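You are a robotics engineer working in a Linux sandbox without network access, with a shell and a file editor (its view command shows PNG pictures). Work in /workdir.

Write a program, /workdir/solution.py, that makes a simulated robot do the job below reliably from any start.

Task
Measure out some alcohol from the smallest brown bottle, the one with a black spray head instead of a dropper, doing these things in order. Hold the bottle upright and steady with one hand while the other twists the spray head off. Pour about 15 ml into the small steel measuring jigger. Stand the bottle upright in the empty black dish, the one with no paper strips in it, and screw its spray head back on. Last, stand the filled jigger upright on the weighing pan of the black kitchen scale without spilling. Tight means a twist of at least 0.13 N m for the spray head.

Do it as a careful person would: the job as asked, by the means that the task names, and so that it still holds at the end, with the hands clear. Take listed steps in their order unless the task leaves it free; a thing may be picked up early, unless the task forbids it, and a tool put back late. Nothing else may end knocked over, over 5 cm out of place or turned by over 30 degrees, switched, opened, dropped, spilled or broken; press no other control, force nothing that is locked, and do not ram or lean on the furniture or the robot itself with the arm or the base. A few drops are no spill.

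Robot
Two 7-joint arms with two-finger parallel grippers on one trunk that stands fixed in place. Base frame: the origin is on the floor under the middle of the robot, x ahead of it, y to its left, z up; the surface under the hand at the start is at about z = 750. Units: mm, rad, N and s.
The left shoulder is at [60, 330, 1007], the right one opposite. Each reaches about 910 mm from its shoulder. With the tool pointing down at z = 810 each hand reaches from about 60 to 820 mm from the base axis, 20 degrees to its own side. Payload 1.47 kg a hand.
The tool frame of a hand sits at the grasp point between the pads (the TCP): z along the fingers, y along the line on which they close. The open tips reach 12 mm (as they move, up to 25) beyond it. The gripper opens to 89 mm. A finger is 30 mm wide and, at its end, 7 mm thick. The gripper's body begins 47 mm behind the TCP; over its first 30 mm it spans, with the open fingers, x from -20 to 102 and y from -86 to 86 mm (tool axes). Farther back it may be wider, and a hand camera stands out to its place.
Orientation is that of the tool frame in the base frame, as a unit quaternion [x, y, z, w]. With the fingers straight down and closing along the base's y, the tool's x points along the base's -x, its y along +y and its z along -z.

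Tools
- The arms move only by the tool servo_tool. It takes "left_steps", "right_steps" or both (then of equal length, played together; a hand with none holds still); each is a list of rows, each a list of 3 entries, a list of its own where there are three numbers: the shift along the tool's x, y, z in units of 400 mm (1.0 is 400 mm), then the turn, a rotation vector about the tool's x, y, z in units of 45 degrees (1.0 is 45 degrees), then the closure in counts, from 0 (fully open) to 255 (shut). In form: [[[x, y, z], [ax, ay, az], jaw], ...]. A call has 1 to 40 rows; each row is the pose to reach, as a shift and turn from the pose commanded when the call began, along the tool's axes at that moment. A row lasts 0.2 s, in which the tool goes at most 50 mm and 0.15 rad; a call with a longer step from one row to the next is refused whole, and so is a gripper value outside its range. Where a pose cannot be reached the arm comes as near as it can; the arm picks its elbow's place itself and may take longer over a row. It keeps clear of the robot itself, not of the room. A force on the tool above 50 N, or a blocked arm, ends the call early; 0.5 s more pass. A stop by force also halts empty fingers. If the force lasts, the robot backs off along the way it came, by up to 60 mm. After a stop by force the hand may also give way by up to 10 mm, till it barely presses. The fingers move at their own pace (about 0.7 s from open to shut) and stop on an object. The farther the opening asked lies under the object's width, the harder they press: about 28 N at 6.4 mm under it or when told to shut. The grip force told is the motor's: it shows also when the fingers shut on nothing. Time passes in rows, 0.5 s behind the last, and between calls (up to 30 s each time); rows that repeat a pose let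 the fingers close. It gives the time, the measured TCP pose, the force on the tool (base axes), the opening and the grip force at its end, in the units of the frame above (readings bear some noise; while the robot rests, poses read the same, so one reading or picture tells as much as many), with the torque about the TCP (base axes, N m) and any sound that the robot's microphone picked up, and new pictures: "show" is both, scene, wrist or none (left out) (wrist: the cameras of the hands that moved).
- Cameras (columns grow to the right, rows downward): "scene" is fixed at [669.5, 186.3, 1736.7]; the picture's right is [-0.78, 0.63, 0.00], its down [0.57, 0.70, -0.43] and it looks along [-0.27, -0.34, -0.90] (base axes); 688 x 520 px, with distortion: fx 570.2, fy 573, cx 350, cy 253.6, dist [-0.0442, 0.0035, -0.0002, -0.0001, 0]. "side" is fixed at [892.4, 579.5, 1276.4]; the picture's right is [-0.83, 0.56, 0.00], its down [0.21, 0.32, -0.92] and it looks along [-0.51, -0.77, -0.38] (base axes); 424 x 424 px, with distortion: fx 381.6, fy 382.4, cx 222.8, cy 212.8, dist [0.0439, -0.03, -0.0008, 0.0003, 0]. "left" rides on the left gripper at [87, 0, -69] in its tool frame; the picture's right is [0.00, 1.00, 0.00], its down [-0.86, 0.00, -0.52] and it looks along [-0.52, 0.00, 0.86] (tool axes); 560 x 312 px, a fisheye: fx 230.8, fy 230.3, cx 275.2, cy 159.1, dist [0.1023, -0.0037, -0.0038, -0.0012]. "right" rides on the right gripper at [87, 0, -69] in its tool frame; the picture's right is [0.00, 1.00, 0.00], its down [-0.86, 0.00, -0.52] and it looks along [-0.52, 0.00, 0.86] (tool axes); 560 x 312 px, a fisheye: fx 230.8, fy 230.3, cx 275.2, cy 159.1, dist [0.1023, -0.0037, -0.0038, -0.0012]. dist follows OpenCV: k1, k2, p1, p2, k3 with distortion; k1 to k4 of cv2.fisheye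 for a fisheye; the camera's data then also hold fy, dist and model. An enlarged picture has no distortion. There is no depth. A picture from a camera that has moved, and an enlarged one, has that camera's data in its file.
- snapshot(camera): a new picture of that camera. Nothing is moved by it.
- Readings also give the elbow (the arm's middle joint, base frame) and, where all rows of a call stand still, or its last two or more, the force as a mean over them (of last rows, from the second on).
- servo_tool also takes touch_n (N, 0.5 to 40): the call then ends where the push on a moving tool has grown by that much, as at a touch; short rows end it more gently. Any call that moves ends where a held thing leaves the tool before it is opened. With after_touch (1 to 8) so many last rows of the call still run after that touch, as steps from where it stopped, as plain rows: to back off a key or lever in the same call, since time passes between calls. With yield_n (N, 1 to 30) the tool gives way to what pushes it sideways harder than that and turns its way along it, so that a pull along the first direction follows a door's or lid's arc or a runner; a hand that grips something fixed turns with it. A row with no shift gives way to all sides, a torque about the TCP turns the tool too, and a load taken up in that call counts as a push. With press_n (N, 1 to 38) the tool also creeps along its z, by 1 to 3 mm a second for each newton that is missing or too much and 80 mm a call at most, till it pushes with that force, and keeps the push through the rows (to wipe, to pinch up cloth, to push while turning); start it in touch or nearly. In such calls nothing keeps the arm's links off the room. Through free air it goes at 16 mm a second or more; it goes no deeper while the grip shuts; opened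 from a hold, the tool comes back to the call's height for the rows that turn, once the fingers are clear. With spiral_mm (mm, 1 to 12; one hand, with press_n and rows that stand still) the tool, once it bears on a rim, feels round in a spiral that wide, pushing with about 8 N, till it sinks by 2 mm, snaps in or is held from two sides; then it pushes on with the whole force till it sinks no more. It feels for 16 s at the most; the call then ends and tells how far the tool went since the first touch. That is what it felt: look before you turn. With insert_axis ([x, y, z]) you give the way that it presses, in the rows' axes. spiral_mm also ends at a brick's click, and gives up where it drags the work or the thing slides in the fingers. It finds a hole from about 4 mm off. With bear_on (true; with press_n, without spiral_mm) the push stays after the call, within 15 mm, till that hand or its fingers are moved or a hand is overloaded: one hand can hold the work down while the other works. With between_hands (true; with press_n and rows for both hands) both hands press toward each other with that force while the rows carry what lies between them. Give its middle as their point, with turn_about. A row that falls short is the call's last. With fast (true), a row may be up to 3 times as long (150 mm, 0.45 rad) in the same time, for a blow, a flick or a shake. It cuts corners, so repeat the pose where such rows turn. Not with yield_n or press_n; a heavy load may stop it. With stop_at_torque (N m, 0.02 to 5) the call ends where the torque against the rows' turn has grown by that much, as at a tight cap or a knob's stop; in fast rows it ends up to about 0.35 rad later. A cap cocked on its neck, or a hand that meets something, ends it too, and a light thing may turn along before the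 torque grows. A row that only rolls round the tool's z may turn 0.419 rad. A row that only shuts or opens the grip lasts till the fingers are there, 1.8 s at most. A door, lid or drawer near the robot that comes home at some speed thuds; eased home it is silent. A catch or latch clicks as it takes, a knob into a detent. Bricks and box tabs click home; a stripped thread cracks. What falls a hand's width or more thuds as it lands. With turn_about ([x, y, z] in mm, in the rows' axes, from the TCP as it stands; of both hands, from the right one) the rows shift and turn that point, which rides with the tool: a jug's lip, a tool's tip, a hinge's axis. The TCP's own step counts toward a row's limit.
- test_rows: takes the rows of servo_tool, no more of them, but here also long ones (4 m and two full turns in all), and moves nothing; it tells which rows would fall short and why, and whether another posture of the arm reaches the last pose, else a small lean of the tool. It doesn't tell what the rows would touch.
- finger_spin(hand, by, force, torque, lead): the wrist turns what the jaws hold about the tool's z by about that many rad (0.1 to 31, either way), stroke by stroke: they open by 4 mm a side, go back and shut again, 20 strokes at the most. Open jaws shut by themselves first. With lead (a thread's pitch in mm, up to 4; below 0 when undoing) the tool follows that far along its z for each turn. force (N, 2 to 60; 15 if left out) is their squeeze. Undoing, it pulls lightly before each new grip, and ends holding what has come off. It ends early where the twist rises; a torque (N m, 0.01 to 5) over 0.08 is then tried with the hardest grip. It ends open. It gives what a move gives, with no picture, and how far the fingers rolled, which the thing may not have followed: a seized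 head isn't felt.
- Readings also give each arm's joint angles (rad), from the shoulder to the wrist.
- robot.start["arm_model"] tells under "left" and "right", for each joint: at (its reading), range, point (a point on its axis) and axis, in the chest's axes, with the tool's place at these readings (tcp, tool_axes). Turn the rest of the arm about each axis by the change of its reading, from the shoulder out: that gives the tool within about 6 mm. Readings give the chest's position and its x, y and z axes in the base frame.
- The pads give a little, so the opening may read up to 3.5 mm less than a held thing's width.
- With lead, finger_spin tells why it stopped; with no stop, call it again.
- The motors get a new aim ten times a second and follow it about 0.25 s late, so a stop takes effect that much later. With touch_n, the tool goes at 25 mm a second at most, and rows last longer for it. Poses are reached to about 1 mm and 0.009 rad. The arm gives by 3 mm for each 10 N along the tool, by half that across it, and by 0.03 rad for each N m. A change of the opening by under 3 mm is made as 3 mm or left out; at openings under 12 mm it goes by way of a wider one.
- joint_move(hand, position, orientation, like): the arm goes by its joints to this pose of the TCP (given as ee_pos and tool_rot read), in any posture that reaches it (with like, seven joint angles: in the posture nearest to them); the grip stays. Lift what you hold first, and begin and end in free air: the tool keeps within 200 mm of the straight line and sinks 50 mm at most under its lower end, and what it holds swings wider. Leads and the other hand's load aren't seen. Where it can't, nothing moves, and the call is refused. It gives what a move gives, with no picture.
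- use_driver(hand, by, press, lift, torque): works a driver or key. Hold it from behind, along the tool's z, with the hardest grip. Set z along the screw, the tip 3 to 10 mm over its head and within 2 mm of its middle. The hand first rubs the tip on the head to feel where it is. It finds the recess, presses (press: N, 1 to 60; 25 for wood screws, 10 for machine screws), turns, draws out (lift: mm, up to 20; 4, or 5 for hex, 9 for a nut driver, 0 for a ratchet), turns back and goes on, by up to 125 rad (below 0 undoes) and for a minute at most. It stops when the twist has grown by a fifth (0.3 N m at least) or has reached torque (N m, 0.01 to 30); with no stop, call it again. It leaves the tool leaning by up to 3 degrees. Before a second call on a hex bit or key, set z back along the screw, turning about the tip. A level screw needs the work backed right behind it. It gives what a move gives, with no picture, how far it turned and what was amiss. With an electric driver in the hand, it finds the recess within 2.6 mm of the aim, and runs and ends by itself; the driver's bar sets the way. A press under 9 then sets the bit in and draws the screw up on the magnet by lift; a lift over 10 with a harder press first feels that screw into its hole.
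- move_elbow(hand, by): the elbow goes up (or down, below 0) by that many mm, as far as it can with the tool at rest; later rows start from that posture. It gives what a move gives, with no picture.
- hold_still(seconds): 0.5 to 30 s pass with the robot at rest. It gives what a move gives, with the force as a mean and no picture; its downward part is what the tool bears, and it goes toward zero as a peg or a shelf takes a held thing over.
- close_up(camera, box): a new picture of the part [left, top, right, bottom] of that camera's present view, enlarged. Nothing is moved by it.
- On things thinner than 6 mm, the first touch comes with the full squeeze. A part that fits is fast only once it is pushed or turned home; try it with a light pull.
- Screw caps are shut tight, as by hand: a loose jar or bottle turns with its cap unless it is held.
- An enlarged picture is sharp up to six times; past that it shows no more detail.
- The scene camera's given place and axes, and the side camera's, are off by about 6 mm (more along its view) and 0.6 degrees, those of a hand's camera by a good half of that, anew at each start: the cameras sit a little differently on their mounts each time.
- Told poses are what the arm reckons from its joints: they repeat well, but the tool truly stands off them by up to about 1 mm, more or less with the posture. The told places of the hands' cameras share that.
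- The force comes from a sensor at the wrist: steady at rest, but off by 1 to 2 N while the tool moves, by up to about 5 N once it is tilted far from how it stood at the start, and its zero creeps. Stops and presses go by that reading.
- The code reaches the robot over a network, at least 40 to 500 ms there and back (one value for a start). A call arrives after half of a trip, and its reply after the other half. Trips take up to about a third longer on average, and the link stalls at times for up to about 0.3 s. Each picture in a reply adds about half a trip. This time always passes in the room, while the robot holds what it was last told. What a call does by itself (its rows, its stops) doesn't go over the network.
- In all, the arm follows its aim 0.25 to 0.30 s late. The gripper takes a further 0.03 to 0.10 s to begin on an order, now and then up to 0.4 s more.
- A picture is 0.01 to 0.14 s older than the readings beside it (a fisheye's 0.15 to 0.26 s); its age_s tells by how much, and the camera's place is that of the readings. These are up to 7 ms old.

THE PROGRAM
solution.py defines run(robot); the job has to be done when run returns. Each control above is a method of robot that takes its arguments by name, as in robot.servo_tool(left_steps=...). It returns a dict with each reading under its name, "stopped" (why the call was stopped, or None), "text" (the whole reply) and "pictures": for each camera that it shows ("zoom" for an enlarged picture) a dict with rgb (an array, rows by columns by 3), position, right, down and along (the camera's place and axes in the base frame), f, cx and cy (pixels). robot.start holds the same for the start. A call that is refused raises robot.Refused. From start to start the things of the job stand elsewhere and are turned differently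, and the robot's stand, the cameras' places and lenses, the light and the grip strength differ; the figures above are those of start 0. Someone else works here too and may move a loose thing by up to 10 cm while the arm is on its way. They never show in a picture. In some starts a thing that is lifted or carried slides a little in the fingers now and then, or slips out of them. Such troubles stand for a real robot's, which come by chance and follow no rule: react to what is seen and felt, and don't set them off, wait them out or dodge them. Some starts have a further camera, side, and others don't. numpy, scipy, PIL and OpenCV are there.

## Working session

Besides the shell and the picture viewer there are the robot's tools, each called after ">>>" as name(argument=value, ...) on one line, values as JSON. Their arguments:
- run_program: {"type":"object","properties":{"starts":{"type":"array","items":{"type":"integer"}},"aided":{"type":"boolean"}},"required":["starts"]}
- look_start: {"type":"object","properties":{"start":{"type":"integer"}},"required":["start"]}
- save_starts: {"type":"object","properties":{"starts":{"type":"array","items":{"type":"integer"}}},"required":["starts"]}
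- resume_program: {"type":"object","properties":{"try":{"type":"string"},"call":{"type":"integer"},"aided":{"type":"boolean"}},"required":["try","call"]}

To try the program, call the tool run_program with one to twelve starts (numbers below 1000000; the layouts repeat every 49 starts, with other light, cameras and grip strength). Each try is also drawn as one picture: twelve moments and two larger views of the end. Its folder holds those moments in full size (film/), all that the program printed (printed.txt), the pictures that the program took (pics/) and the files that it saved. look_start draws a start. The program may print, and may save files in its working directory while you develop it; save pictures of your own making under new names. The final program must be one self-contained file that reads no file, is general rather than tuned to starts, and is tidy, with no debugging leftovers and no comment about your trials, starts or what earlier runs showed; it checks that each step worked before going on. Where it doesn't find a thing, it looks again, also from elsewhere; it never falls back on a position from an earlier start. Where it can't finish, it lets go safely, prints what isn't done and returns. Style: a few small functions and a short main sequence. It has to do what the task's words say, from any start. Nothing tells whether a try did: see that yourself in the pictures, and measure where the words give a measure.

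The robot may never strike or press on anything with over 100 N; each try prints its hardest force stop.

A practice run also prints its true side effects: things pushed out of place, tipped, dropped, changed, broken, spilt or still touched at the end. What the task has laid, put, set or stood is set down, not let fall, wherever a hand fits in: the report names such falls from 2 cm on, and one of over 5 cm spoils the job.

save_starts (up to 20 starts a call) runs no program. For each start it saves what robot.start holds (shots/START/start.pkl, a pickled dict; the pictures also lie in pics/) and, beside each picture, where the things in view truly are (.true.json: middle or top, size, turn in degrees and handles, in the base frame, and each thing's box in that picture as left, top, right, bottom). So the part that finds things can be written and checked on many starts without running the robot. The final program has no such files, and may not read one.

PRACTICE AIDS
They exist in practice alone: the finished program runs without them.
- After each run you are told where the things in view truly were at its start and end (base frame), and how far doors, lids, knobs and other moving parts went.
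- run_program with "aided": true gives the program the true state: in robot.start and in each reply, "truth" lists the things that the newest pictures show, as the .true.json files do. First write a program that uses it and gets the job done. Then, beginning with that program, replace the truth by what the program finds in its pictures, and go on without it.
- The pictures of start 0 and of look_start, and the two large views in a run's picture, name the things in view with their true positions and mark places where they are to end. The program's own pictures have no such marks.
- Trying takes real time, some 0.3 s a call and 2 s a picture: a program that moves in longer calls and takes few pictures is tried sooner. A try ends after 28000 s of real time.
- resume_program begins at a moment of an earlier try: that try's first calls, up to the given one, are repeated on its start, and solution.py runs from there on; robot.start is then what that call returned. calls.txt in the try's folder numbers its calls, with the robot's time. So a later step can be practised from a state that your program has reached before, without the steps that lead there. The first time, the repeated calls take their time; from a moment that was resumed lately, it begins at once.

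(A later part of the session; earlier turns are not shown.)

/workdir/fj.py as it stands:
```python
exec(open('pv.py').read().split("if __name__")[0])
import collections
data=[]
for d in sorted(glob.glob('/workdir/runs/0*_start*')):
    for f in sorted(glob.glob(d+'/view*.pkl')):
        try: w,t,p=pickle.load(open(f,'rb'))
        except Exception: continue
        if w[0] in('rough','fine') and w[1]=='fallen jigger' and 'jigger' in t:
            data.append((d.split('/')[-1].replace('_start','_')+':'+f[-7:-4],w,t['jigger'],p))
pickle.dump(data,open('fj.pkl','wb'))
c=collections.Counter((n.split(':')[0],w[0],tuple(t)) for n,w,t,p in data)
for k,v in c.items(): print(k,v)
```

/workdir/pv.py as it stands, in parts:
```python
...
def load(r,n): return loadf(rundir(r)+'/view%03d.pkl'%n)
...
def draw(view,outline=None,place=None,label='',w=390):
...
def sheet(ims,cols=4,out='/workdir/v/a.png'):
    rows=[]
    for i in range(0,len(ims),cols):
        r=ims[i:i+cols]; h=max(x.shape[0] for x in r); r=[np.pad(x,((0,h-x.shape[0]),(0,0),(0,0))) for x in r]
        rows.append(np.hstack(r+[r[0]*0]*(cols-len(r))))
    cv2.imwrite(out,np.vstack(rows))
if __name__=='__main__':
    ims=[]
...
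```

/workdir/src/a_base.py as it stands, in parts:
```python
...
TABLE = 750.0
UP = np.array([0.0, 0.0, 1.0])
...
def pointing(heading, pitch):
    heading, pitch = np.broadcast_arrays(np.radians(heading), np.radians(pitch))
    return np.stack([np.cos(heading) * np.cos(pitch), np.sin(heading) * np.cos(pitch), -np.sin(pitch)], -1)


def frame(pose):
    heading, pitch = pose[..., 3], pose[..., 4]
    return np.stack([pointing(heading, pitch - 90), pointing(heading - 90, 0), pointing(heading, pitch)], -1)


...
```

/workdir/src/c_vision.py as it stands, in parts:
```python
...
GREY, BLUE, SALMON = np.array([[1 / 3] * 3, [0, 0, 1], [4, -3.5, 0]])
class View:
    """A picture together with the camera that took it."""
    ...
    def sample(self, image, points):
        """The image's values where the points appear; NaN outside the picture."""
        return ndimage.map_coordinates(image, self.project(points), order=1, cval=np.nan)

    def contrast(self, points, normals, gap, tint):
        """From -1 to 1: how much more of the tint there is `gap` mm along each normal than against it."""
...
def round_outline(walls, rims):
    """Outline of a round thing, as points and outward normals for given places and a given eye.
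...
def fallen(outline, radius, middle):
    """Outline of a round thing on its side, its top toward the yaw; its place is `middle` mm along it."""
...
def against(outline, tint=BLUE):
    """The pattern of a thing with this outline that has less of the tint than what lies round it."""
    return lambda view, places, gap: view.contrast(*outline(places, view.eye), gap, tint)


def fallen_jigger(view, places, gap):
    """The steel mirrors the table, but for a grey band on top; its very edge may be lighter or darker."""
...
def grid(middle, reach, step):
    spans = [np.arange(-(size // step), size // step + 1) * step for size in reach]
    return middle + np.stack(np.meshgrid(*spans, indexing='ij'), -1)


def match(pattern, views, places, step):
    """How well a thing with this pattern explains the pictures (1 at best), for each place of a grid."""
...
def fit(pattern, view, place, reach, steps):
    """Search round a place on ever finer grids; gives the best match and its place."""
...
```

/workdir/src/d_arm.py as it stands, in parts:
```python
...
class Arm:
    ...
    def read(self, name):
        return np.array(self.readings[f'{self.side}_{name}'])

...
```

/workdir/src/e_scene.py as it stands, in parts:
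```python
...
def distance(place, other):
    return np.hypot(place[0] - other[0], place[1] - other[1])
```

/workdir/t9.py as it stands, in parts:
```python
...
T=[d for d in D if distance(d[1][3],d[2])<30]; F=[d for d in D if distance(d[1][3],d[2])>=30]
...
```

>>> run_program(starts=[1,11,17,44,46,47], aided=true)

```text
start 1: the program ran to its end; ended at 210 s after 109 calls; force stops 0; side effects: jigger tipped; picture: runs/081_start1/film.png
truly, at the start (base frame, mm): spray bottle middle [775.0, -144.0, 790.0], turned -50.0 degrees; jigger middle [773.0, 98.0, 793.0], turned -90.0 degrees; empty dish middle [465.0, -346.0, 765.0], turned -38.0 degrees; kitchen scale pan top [438.0, 130.0, 768.0], turned -90.0 degrees; kitchen scale tare button middle [334.0, 75.0, 769.0], slid to -0.0 (shut 0.0, open 2.0); kitchen scale middle [420.0, 130.0, 759.0], turned -90.0 degrees
truly, at the end (base frame, mm): spray bottle middle [775.0, -144.0, 790.0], turned -50.0 degrees; jigger middle [761.0, 141.0, 770.0], turned -28.0 degrees; empty dish middle [465.0, -346.0, 765.0], turned -38.0 degrees; kitchen scale pan top [438.0, 130.0, 768.0], turned -90.0 degrees; record card middle [651.0, 113.0, 751.0], turned -88.0 degrees; instruction card middle [685.0, 263.0, 752.0], turned -90.0 degrees; scent menu middle [690.0, 270.0, 751.0], turned -91.0 degrees; paper straw middle [661.0, 279.0, 756.0], turned 177.0 degrees; scent strip middle [782.0, 241.0, 752.0], turned 95.0 degrees; paper straw middle [745.0, 16.0, 754.0], turned -92.0 degrees; crumpled tissue middle [840.0, 98.0, 763.0]; scent strip middle [827.0, 233.0, 750.0], turned 98.0 degrees; metal sheet middle [683.0, 324.0, 750.0], turned -89.0 degrees; wick middle [870.0, 271.0,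 818.0], turned -90.0 degrees; wipe sachet middle [809.0, 18.0, 751.0], turned 172.0 degrees; two-wick candle jar middle [878.0, 275.0, 797.0], turned -50.0 degrees
truly, parts that move: kitchen scale tare button slides from 0 (shut) to 2 (open) mm: -0 at the start, -0 to -0 on the way, -0 at the end; spray button slides from 0 (shut) to 4 (open) mm: -0 at the start, -0 to -0 on the way, -0 at the end

start 11: the program ran to its end; ended at 218 s after 117 calls; force stops 0; side effects: jigger tipped; picture: runs/081_start11/film.png
truly, at the start (base frame, mm): spray bottle middle [725.0, -94.0, 790.0], turned -50.0 degrees; jigger middle [723.0, 147.0, 793.0], turned -90.0 degrees; empty dish middle [279.0, -245.0, 765.0], turned 168.0 degrees; kitchen scale pan top [388.0, 180.0, 768.0], turned -90.0 degrees; kitchen scale middle [370.0, 180.0, 759.0], turned -90.0 degrees; kitchen scale tare button middle [284.0, 125.0, 769.0], slid to -0.0 (shut 0.0, open 2.0); record card middle [598.0, 164.0, 751.0], turned -88.0 degrees; paper straw middle [611.0, 329.0, 756.0], turned 177.0 degrees; instruction card middle [635.0, 313.0, 752.0], turned -90.0 degrees; spray button middle [725.0, -94.0, 854.0], slid to -0.0 (shut 0.0, open 4.0); scent menu middle [640.0, 320.0, 751.0], turned -91.0 degrees; spray head middle [725.0, -94.0, 801.0], turned -50.0 degrees; metal sheet middle [633.0, 374.0, 750.0], turned -89.0 degrees; candle jar middle [689.0, -351.0, 798.0], turned -20.0 degrees; paper straw middle [695.0, 66.0, 754.0], turned -92.0 degrees; used glove middle [591.0, 448.0, 764.0]
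truly, at the end (base frame, mm): spray bottle middle [725.0, -94.0, 790.0], turned -50.0 degrees; jigger middle [732.0, 91.0, 771.0], turned -71.0 degrees; empty dish middle [279.0, -245.0, 765.0], turned 168.0 degrees; kitchen scale pan top [388.0, 180.0, 768.0], turned -90.0 degrees; record card middle [596.0, 163.0, 751.0], turned -87.0 degrees; scent strip middle [733.0, 290.0, 752.0], turned 95.0 degrees; instruction card middle [636.0, 312.0, 752.0], turned -90.0 degrees; scent menu middle [642.0, 319.0, 751.0], turned -91.0 degrees; paper straw middle [612.0, 328.0, 756.0], turned 177.0 degrees; crumpled tissue middle [790.0, 147.0, 763.0]; wick middle [820.0, 320.0, 818.0], turned -90.0 degrees; scent strip middle [777.0, 283.0, 750.0], turned 98.0 degrees; paper straw middle [705.0, 54.0, 754.0], turned -101.0 degrees; wick middle [840.0, 333.0, 813.0], turned -90.0 degrees; two-wick candle jar middle [828.0, 324.0, 797.0], turned -50.0 degrees; metal sheet middle [635.0, 372.0, 750.0], turned -88.0 degrees
truly, parts that move: kitchen scale tare button slides from 0 (shut) to 2 (open) mm: -0 at the start, -0 to -0 on the way, -0 at the end; spray button slides from 0 (shut) to 4 (open) mm: -0 at the start, -0 to -0 on the way, -0 at the end

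start 17: the program ran to its end; ended at 126 s after 69 calls; force stops 0; side effects: jigger tipped; picture: runs/081_start17/film.png
truly, at the start (base frame, mm): spray bottle middle [725.0, -44.0, 790.0], turned -50.0 degrees; jigger middle [720.0, 222.0, 793.0], turned 166.0 degrees; empty dish middle [319.0, -225.0, 765.0], turned -104.0 degrees; kitchen scale pan top [388.0, 230.0, 768.0], turned -90.0 degrees; kitchen scale tare button middle [284.0, 175.0, 769.0], slid to -0.0 (shut 0.0, open 2.0); kitchen scale middle [370.0, 230.0, 759.0], turned -90.0 degrees; record card middle [598.0, 214.0, 751.0], turned -88.0 degrees
truly, at the end (base frame, mm): spray bottle middle [725.0, -44.0, 790.0], turned -50.0 degrees; jigger middle [754.0, 134.0, 770.0], turned 110.0 degrees; empty dish middle [319.0, -225.0, 765.0], turned -104.0 degrees; kitchen scale pan top [388.0, 230.0, 768.0], turned -90.0 degrees; wipe sachet middle [759.0, 118.0, 751.0], turned 173.0 degrees; paper straw middle [694.0, 116.0, 754.0], turned -92.0 degrees; crumpled tissue middle [790.0, 197.0, 763.0]; scent strip middle [853.0, 117.0, 770.0], turned -157.0 degrees; scent strip middle [871.0, 91.0, 781.0], turned -121.0 degrees; dish with the vanilla bean strip middle [870.0, 136.0, 765.0], turned -90.0 degrees; spray button middle [725.0, -44.0, 854.0], slid to -0.0 (shut 0.0, open 4.0); spray head middle [725.0, -44.0, 801.0], turned -50.0 degrees; record card middle [598.0, 214.0, 751.0], turned -88.0 degrees; jar lid middle [839.0, 263.0, 756.0], turned -90.0 degrees; scent strip middle [777.0, 332.0, 750.0], turned 98.0 degrees; scent strip middle [733.0, 341.0, 752.0], turned 95.0 degrees
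truly, parts that move: kitchen scale tare button slides from 0 (shut) to 2 (open) mm: -0 at the start, -0 to -0 on the way, -0 at the end; spray button slides from 0 (shut) to 4 (open) mm: -0 at the start, -0 to -0 on the way, -0 at the end
FAILED the left hand lost what it held

start 44: the program ran to its end; ended at 218 s after 108 calls; force stops 0; side effects: jigger tipped; picture: runs/081_start44/film.png
truly, at the start (base frame, mm): spray bottle middle [725.0, -144.0, 790.0], turned -50.0 degrees; jigger middle [723.0, 97.0, 793.0], turned -90.0 degrees; empty dish middle [252.0, -80.0, 765.0], turned 5.0 degrees; kitchen scale pan top [388.0, 130.0, 768.0], turned -90.0 degrees; kitchen scale middle [370.0, 130.0, 759.0], turned -90.0 degrees; kitchen scale tare button middle [284.0, 75.0, 769.0], slid to -0.0 (shut 0.0, open 2.0); spray button middle [725.0, -144.0, 854.0], slid to -0.0 (shut 0.0, open 4.0); record card middle [598.0, 114.0, 751.0], turned -88.0 degrees; spray head middle [725.0, -144.0, 801.0], turned -50.0 degrees
truly, at the end (base frame, mm): spray bottle middle [725.0, -144.0, 790.0], turned -50.0 degrees; jigger middle [607.0, 109.0, 770.0], turned -59.0 degrees; empty dish middle [252.0, -80.0, 765.0], turned 5.0 degrees; kitchen scale pan top [388.0, 130.0, 768.0], turned -90.0 degrees; kitchen scale middle [370.0, 130.0, 759.0], turned -90.0 degrees; record card middle [598.0, 114.0, 751.0], turned -88.0 degrees; paper straw middle [607.0, 276.0, 756.0], turned 168.0 degrees; instruction card middle [627.0, 250.0, 752.0], turned -90.0 degrees; scent menu middle [633.0, 257.0, 751.0], turned -91.0 degrees; kitchen scale tare button middle [284.0, 75.0, 769.0], slid to -0.0 (shut 0.0, open 2.0); metal sheet middle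 [633.0, 324.0, 750.0], turned -89.0 degrees; used glove middle [590.0, 396.0, 764.0]; scent strip middle [729.0, 237.0, 752.0], turned 98.0 degrees; paper straw middle [695.0, 16.0, 754.0], turned -92.0 degrees; scent menu middle [619.0, 394.0, 751.0], turned -88.0 degrees; scent strip middle [777.0, 232.0, 750.0], turned 98.0 degrees
truly, parts that move: kitchen scale tare button slides from 0 (shut) to 2 (open) mm: -0 at the start, -0 to -0 on the way, -0 at the end; spray button slides from 0 (shut) to 4 (open) mm: -0 at the start, -0 to -0 on the way, -0 at the end

start 46: the program ran to its end; ended at 206 s after 109 calls; force stops 0; side effects: jigger tipped; picture: runs/081_start46/film.png
truly, at the start (base frame, mm): spray bottle middle [725.0, -144.0, 790.0], turned -50.0 degrees; jigger middle [704.0, 110.0, 793.0], turned -149.0 degrees; empty dish middle [431.0, -110.0, 765.0], turned 6.0 degrees; kitchen scale pan top [388.0, 130.0, 768.0], turned -90.0 degrees; kitchen scale tare button middle [284.0, 75.0, 769.0], slid to -0.0 (shut 0.0, open 2.0); kitchen scale middle [370.0, 130.0, 759.0], turned -90.0 degrees; spray button middle [725.0, -144.0, 854.0], slid to -0.0 (shut 0.0, open 4.0); spray head middle [725.0, -144.0, 801.0], turned -50.0 degrees
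truly, at the end (base frame, mm): spray bottle middle [725.0, -144.0, 790.0], turned -50.0 degrees; jigger middle [737.0, 172.0, 770.0], turned -26.0 degrees; empty dish middle [431.0, -110.0, 765.0], turned 6.0 degrees; kitchen scale pan top [388.0, 130.0, 768.0], turned -90.0 degrees; crumpled tissue middle [790.0, 97.0, 763.0]; paper straw middle [695.0, 16.0, 754.0], turned -92.0 degrees; wipe sachet middle [759.0, 17.0, 751.0], turned 172.0 degrees; record card middle [598.0, 114.0, 751.0], turned -88.0 degrees; scent strip middle [732.0, 240.0, 752.0], turned 95.0 degrees; wick middle [820.0, 270.0, 818.0], turned -90.0 degrees; jar lid middle [839.0, 163.0, 756.0], turned -90.0 degrees; scent strip middle [853.0, 17.0, 770.0], turned -157.0 degrees; scent strip middle [777.0, 232.0, 750.0], turned 98.0 degrees; spray button middle [725.0, -144.0, 854.0], slid to -0.0 (shut 0.0, open 4.0); dish with the vanilla bean strip middle [870.0, 36.0, 765.0], turned -90.0 degrees; scent strip middle [871.0, -9.0, 781.0], turned -121.0 degrees
truly, parts that move: kitchen scale tare button slides from 0 (shut) to 2 (open) mm: -0 at the start, -0 to -0 on the way, -0 at the end; spray button slides from 0 (shut) to 4 (open) mm: -0 at the start, -0 to -0 on the way, -0 at the end

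start 47: the program ran to its end; ended at 232 s after 111 calls; force stops 0; side effects: jigger tipped; picture: runs/081_start47/film.png
truly, at the start (base frame, mm): spray bottle middle [725.0, -144.0, 790.0], turned -50.0 degrees; jigger middle [703.0, 129.0, 793.0], turned 118.0 degrees; empty dish middle [256.0, -157.0, 765.0], turned 19.0 degrees; kitchen scale pan top [388.0, 130.0, 768.0], turned -90.0 degrees; kitchen scale middle [370.0, 130.0, 759.0], turned -90.0 degrees; kitchen scale tare button middle [284.0, 75.0, 769.0], slid to -0.0 (shut 0.0, open 2.0); record card middle [598.0, 114.0, 751.0], turned -88.0 degrees
truly, at the end (base frame, mm): spray bottle middle [725.0, -144.0, 790.0], turned -50.0 degrees; jigger middle [676.0, 120.0, 770.0], turned 143.0 degrees; empty dish middle [256.0, -157.0, 765.0], turned 19.0 degrees; kitchen scale pan top [388.0, 130.0, 768.0], turned -90.0 degrees; record card middle [598.0, 114.0, 751.0], turned -88.0 degrees; paper straw middle [695.0, 16.0, 754.0], turned -92.0 degrees; wipe sachet middle [759.0, 17.0, 751.0], turned 172.0 degrees; crumpled tissue middle [807.0, 98.0, 763.0]; spray button middle [725.0, -144.0, 854.0], slid to -0.0 (shut 0.0, open 4.0); instruction card middle [636.0, 265.0, 752.0], turned -90.0 degrees; scent strip middle [733.0, 242.0, 752.0], turned 95.0 degrees; scent menu middle [641.0, 272.0, 751.0], turned -91.0 degrees; paper straw middle [612.0, 280.0, 756.0], turned 177.0 degrees; spray head middle [725.0, -144.0, 801.0], turned -50.0 degrees; scent strip middle [777.0, 233.0, 750.0], turned 98.0 degrees; wick middle [820.0, 271.0, 818.0], turned -90.0 degrees
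truly, parts that move: kitchen scale tare button slides from 0 (shut) to 2 (open) mm: -0 at the start, -0 to -0 on the way, -0 at the end; spray button slides from 0 (shut) to 4 (open) mm: -0 at the start, -0 to -0 on the way, -0 at the end
```

```bash
cd /workdir && python fj.py >/dev/null; cat > fj2.py <<'E'
exec(open('pv.py').read().split("if __name__")[0])
data=pickle.load(open('fj.pkl','rb'))
ims=[]
for n,w,t,p in data:
    if w[0]=='fine' and n.startswith('081') and distance(w[3],t)<25:
        v=View(*p[0]); s,pl=fit(fallen_jigger,v,np.array([*t[:2],TABLE,0.]),[30,30,0,180],(3,1.2))
        ims.append(draw(v,fallen_jigger,pl,f'{n} {s:.2f} d{distance(pl,t):.0f}',w=270))
sheet(ims,cols=7)
E
python fj2.py
```

```text
(no output)
```

View /workdir/v/a.png

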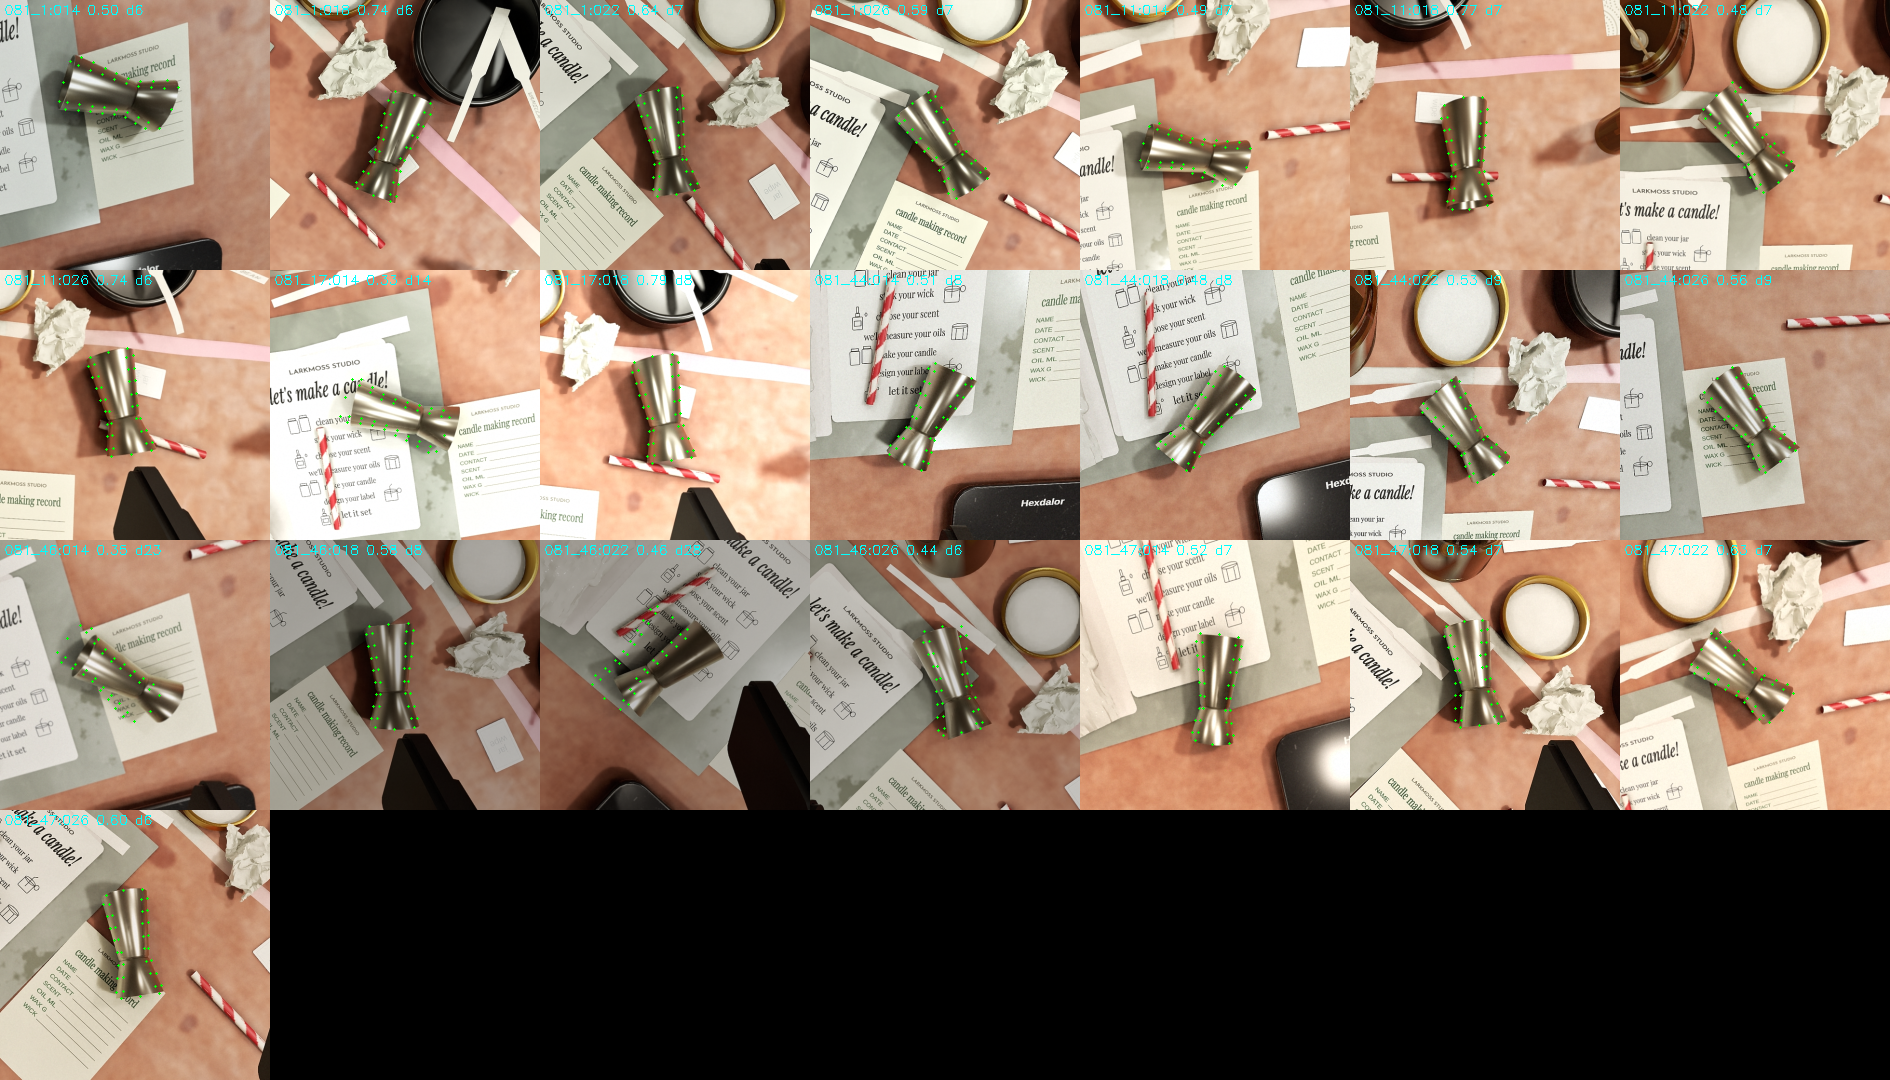

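```bash
cd /workdir && cat > fj3.py <<'E'
exec(open('pv.py').read().split("if __name__")[0])
data=pickle.load(open('fj.pkl','rb'))
def outl(part,n=1,ends=True):
    walls = [(0, 19.7 * part, 32, 12.5 * part, 3*n), (32, 12.5 * part, 85, 19.7 * part, 5*n)]
    return fallen(round_outline(walls, [(0, 19.7, -50, 50, 3), (85, 19.7, 130, 230, 3)] if ends else []), 19.7, 36)
absedge=lambda v,p,g: np.hstack([abs(against(outl(1,3),2*BLUE)(v,p,g)),against(outl(1,3),GREY)(v,p,g)])
poses={}; pos=[]; neg=[]; rough=[]
for n,w,t,p in data:
    if w[0]!='fine' or abs(t[3]-90)>8: continue
    v=View(*p[0]); key=(n.split(':')[0],tuple(t[:2]))
    if distance(w[3],t)<25:
        yaw=np.arange(0,360,2.); c=np.array([t[0]+.5,t[1]+.5*np.sign(t[1]),TABLE])
        pl=np.c_[c-6.5*pointing(yaw,0),yaw]; s=match(absedge,[v],pl,2); best=pl[s.argmax()]
        s,best=fit(absedge,v,best,[4,4,0,4],(1,0.5))
        if key not in poses or sum(k==key for k,*_ in pos)<2: pos.append((key,n,p,best))
        poses.setdefault(key,best)
    elif distance(w[3],t)>60: neg.append((n,p,w[3]))
for n,w,t,p in data:
    key=(n.split(':')[0],tuple(t[:2]))
    if w[0]=='rough' and key in poses: rough.append((n,p,poses[key]))
pickle.dump((pos,neg,rough),open('fj3.pkl','wb')); print(len(pos),len(neg),len(rough))
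ims=[]
for key,n,p,pl in pos:
    v=View(*p[0]); z=np.arange(-12,98,1.); u=np.arange(-32,33,1.)
    ax=pointing(pl[3],0); foot=pl[:3]+UP*19.7-36*ax; side=np.cross(ax,v.eye-foot); side/=np.linalg.norm(side)
    P=foot+z[:,None,None]*ax+u[None,:,None]*side
    im=np.dstack([v.sample(c,P) for c in cv2.split(v.rgb)]); ims.append(np.nan_to_num(im)[::-1])
ims.append(np.exp(np.mean(np.log(np.array(ims)+20),0))-20)
sheet([cv2.resize(i[...,::-1].astype(np.uint8),None,fx=1.5,fy=1.5) for i in ims],cols=17)
E
python fj3.py
```

```text
74 67 47
```

View /workdir/v/a.png

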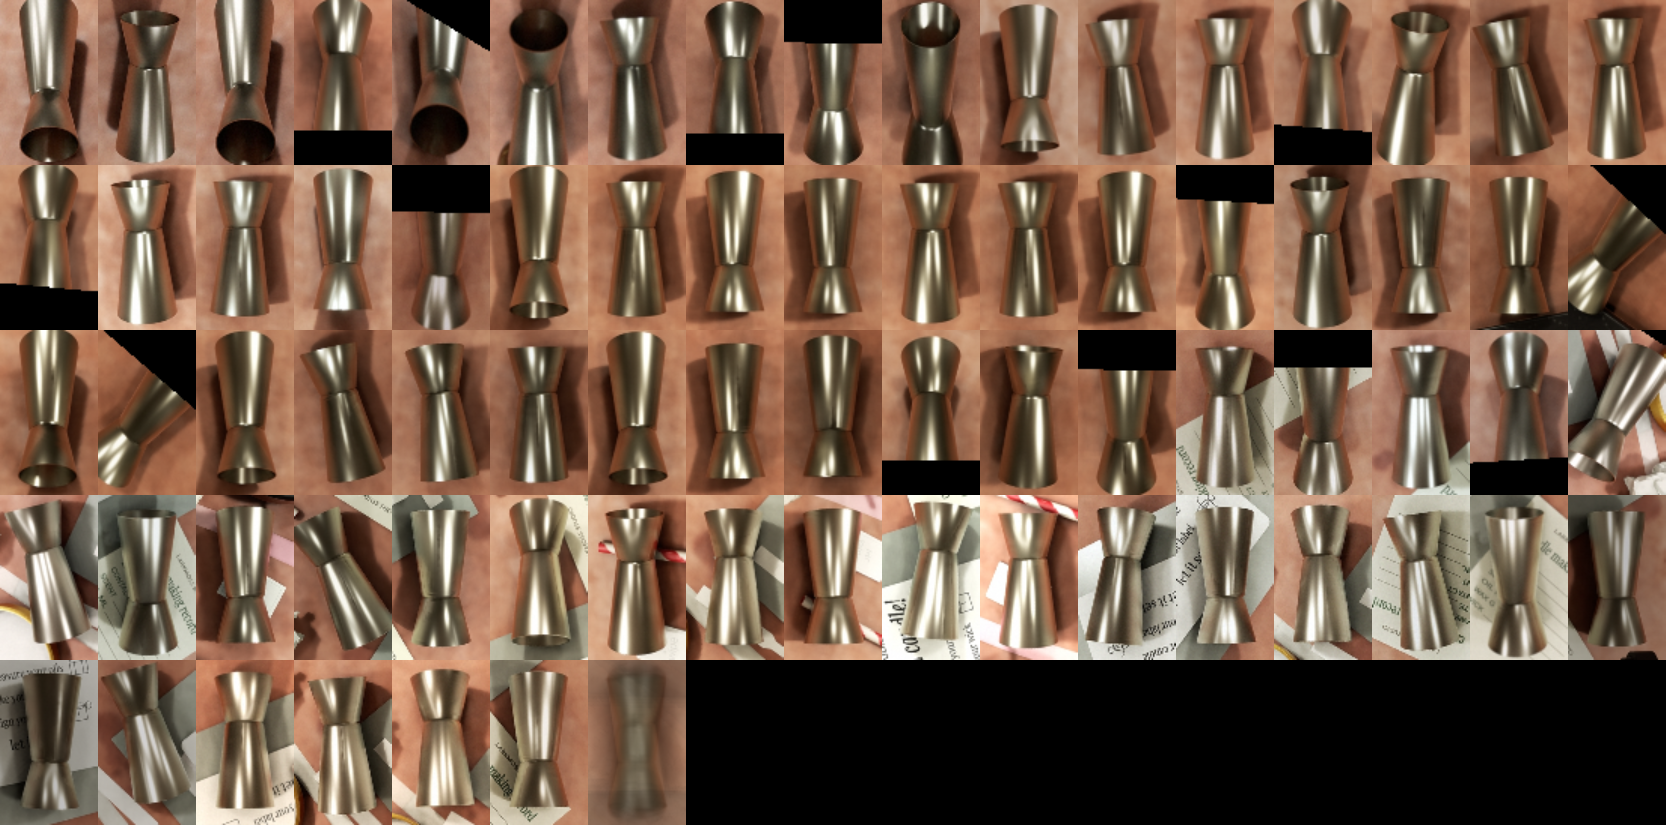

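```bash
cd /workdir && python - <<'E'
s=open('fj3.py').read()
s=s.replace("absedge=lambda v,p,g: np.hstack([abs(against(outl(1,3),2*BLUE)(v,p,g)),against(outl(1,3),GREY)(v,p,g)])",
"""def waist(v,p,g):
    out=[]
    for dz in (-1.5,1.5):
        ax=frame(np.c_[p,np.zeros(len(p))])[:,:,2]; c=p[:,:3]+UP*19.7+(32+dz-36)*ax
        e=v.eye-c; e-=(e*ax).sum(1,keepdims=True)*ax; e/=np.linalg.norm(e,axis=1,keepdims=True); s=np.cross(ax,e)
        a=np.radians(np.linspace(-50,50,7))[:,None]; P=c[:,None]+12.5*(e[:,None]*np.cos(a)+s[:,None]*np.sin(a))
        out.append(v.contrast(P,np.sign(dz)*ax[:,None]+0*P,1.5,GREY))
    return np.hstack(out)
absedge=lambda v,p,g: np.hstack([fallen_jigger(v,p,g),against(outl(1),GREY)(v,p,g),against(outl(0.45,1,False),-GREY)(v,p,3),waist(v,p,g)])""")
s=s.replace("pl=np.c_[c-6.5*pointing(yaw,0),yaw]; s=match(absedge,[v],pl,2); best=pl[s.argmax()]\n        s,best=fit(absedge,v,best,[4,4,0,4],(1,0.5))",
"""pl=np.c_[c-6.5*pointing(yaw,0),yaw]; pl=(pl[:,None]+grid(np.zeros(4),[3,3,0,0],1.5).reshape(-1,4)).reshape(-1,4); s=match(absedge,[v],pl,1.5); best=pl[s.argmax()]
        s,best=fit(absedge,v,best,[2,2,0,2],(1,0.5))""")
open('fj3.py','w').write(s)
E
python fj3.py
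```

```text
74 67 47
```

View /workdir/v/a.png

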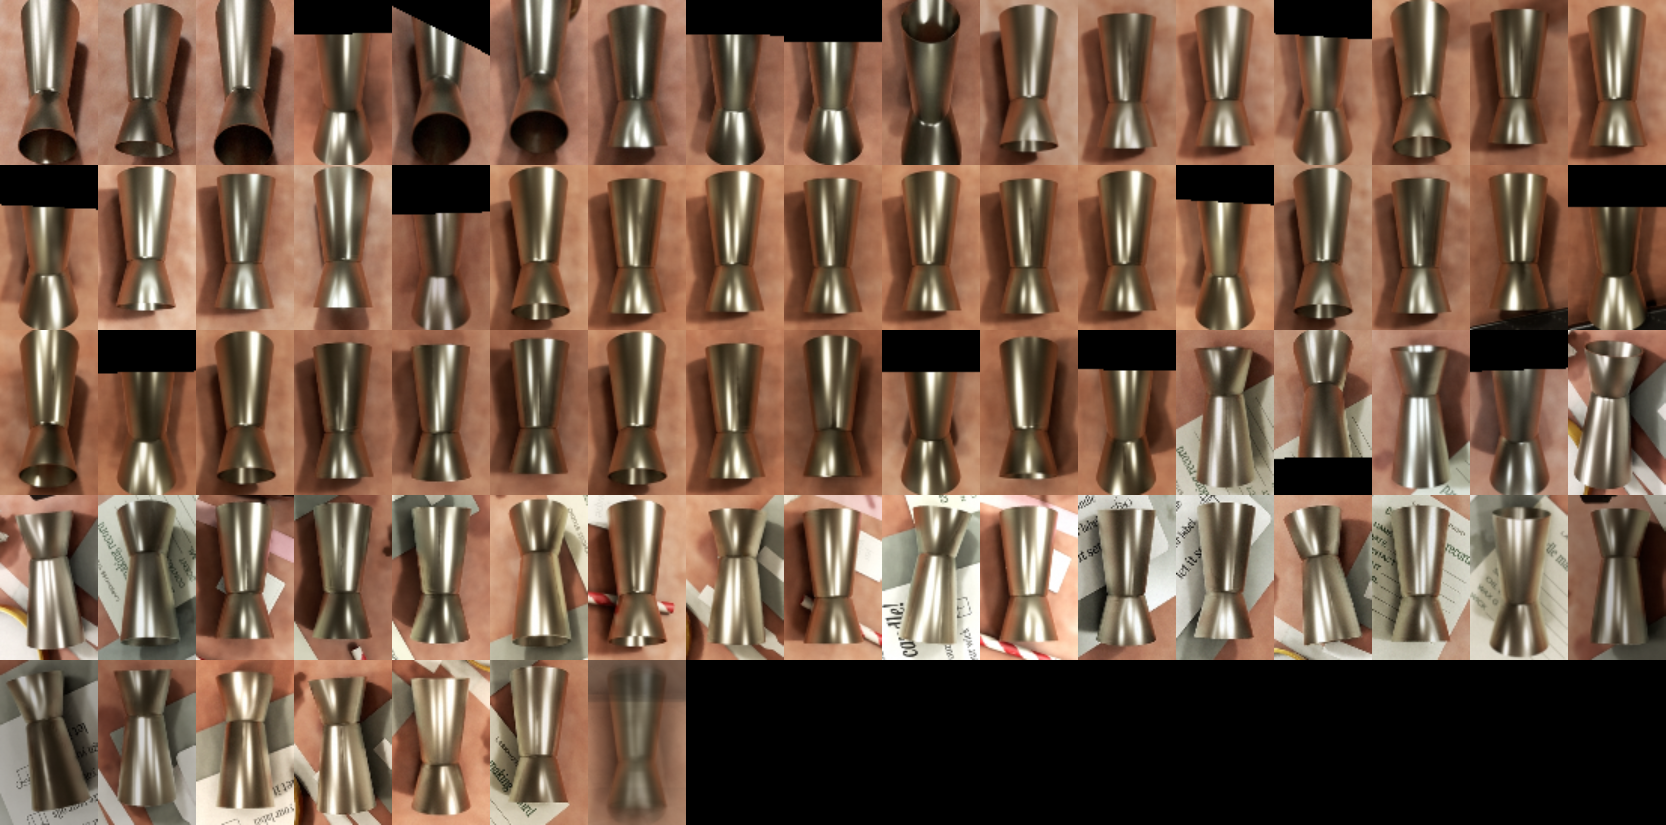

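```bash
cd /workdir && python - <<'E'
s=open('fj3.py').read()
s=s.replace("""        s,best=fit(absedge,v,best,[2,2,0,2],(1,0.5))""",
"""        flip=np.r_[best[:3]+13*pointing(best[3],0),best[3]+180]
        sharp=lambda v,p,g: np.hstack([abs(against(outl(1,3),2*BLUE)(v,p,g)),waist(v,p,g),waist(v,p,g)])
        s,best=max([fit(sharp,v,b,[5,5,0,10],(1,0.5)) for b in (best,flip)],key=lambda x:x[0])""")
open('fj3.py','w').write(s)
E
python fj3.py
```

```text
74 67 47
```

View /workdir/v/a.png

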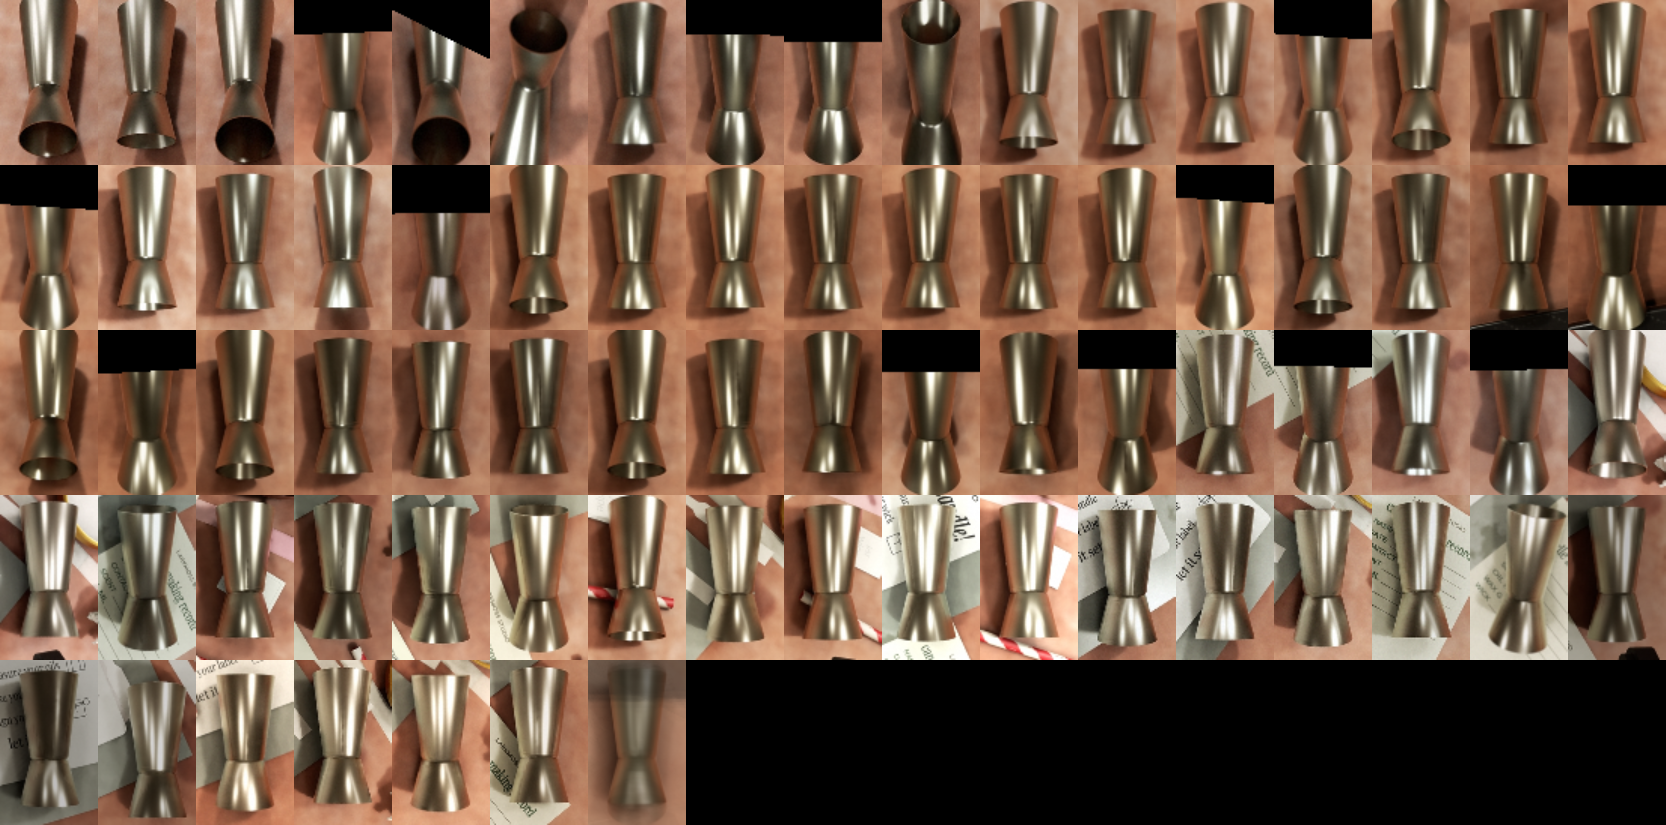

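```bash
cd /workdir && cat > fj4.py <<'E'
exec(open('pv.py').read().split("if __name__")[0])
from scipy.optimize import minimize
pos,neg,rough=pickle.load(open('fj3.pkl','rb')); del pos[5]
def walls(part): return fallen(round_outline([(0,19.7*part,32,12.5*part,3),(32,12.5*part,85,19.7*part,5)],[]),19.7,36)
ENDS=fallen(round_outline([],[(0,19.7,-50,50,3),(85,19.7,130,230,3)]),19.7,36)
def rings(zs,sign):
    z=np.repeat(zs,5); r=np.interp(z,[0,32,85],[19.7,12.5,19.7]); a=np.tile(np.linspace(-40,40,5),len(zs)); sg=np.repeat(sign,5)
    def o(places,eye):
        x,y,_=(eye-places[:,:3]).T[...,None]
        return pointing(np.degrees(np.arctan2(y,x))+a,0)*r[:,None]+UP*z[:,None], UP*sg[:,None]+0*x[...,None]
    return fallen(o,19.7,36)
WAIST=rings([30.5,33.5],[-1,1]); ALONG=rings([15,48,68],[1,1,1])
F={}
for part in (0.35,0.55,0.72,1):
    for tn,t in (('grey',GREY),('salmon',SALMON)):
        F[f'w{part}{tn}']=lambda v,p,g,part=part,t=t: against(walls(part),t)(v,p,g if part==1 else max(g,2))
for tn,t in (('grey',GREY),('salmon',SALMON)): F['end'+tn]=against(ENDS,t)
F['absw']=lambda v,p,g: abs(against(walls(1),2*BLUE)(v,p,g))
F['absend']=lambda v,p,g: abs(against(ENDS,2*BLUE)(v,p,g))
F['waist']=lambda v,p,g: against(WAIST,GREY)(v,p,1.5)
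F['along']=lambda v,p,g: abs(against(ALONG,2*GREY)(v,p,5))
F['alongs']=lambda v,p,g: abs(against(ALONG,SALMON)(v,p,5))
def feats(views,places,step): return np.stack([match(f,views,places,step) for f in F.values()],-1)
def wrong(places,true): return (np.linalg.norm(places[...,:2]-true[:2],axis=-1)>14)|(abs((places[...,3]-true[3]+180)%360-180)>25)
rng=np.random.default_rng(0); sets=[]
def add(name,views,middle,reach,step,true):
    pl=grid(np.array([*middle[:2],TABLE,0]),[reach,reach,0,180],step).reshape(-1,4)
    if len(pl)>60000 or True:
        X=feats(views,pl,step).astype(np.float32)
    if true is None: bad=np.ones(len(pl),bool); good=~bad
    else:
        d=np.linalg.norm(pl[:,:2]-true[:2],axis=1); a=abs((pl[:,3]-true[3]+180)%360-180)
        good=(d<step+1)&(a<step+3); bad=wrong(pl,true) if step<6 else d>35
    sets.append((name,step,X[good],X[bad][:: 1]))
if __name__=='__main__':
    for n,p,true in rough:
        if n<'077' and rng.random()<0.6: continue
        vs=[View(*q) for q in p]
        for v in vs: v.rgb=v.rgb[:200]
        add(n,vs,true[:2]+rng.uniform(-40,40,2),130,6,true)
    for key,n,p,true in pos:
        if n<'077' and rng.random()<0.7: continue
        add(n,[View(*p[0])],true[:2]+rng.uniform(-8,8,2),24,3,true)
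    for n,p,pl in neg:
        if rng.random()<0.5: add(n,[View(*p[0])],pl,24,3,None)
    pickle.dump((list(F),sets),open('/tmp/fj4.pkl','wb'))
E
time timeout 570 python fj4.py; ls -la /tmp/fj4.pkl
```

```text
real	9m30.024s
user	9m24.145s
sys	0m5.623s
ls: cannot access '/tmp/fj4.pkl': No such file or directory
```

```bash
cd /workdir && cp solution_076.py solution.py && wc -l solution.py src/*.py && cat build.sh final.sh exp.sh && diff -r src src_old79 ; ls
```

```text
  1151 solution.py
   104 src/a_base.py
    77 src/b_chain.py
   189 src/c_vision.py
   190 src/d_arm.py
   126 src/e_scene.py
   479 src/f_job.py
    79 src/z_dev.py
  2395 total
cd /workdir; cat src/[a-z]_*.py > solution.py
cd /workdir; cat src/[a-f]_*.py | grep -v "^ *note(" | python -c "import sys; sys.stdout.write(sys.stdin.read().rstrip()+'\n')" > solution.py
cd /workdir; cat src/[a-y]_*.py src/y_exp.txt body.py src/z_dev.py > solution.py
diff -r src/f_job.py src_old79/f_job.py
131,132c131
<     back = pose + [*(30 * UP - 70 * pointing(*pose[3:])), 0, 0]
<     arm.move(back, [*back[:2], TABLE + 260, *pose[3:]], step=20, slack=80)
---
>     arm.move(pose + [*(30 * UP - 70 * pointing(*pose[3:])), 0, 0], [*pose[:2], TABLE + 260, *pose[3:]], step=20)
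ana.py
body.py
body_drop.py
body_nudge.py
body_rec.py
build.sh
e1.py
e2.py
e3.py
e55.py
e55b.py
e56.py
e57.py
e58.py
e59.py
ed.py
ev.py
exp.sh
fin.py
final.sh
fj.pkl
fj.py
fj2.py
fj3.pkl
fj3.py
fj4.py
jm.pkl
jm.py
lg.py
lib0.py
lib1.py
log.txt
mont.py
pics
pv.py
runs
shots
solution.py
solution_076.py
src
src_old29
src_old31
src_old38
src_old44
src_old47
src_old54
src_old63
src_old79
st.py
start0
t1.py
t10.py
t11.py
t12.py
t13.py
t14.py
t15.py
t16.py
t17.py
t18.py
t19.py
t2.py
t20.py
t21.py
t22.py
t23.py
t24.py
t25.py
t26.py
t27.py
t28.py
t29.py
t3.py
t31.py
t32.py
t33.py
t34.py
t35.py
t36.py
t37.py
t38.py
t39.py
t4.py
t40.py
t41.py
t42.py
t43.py
t44.py
t45.py
t5.py
t6.py
t7.py
t8.py
t9.py
v
vis.py
```

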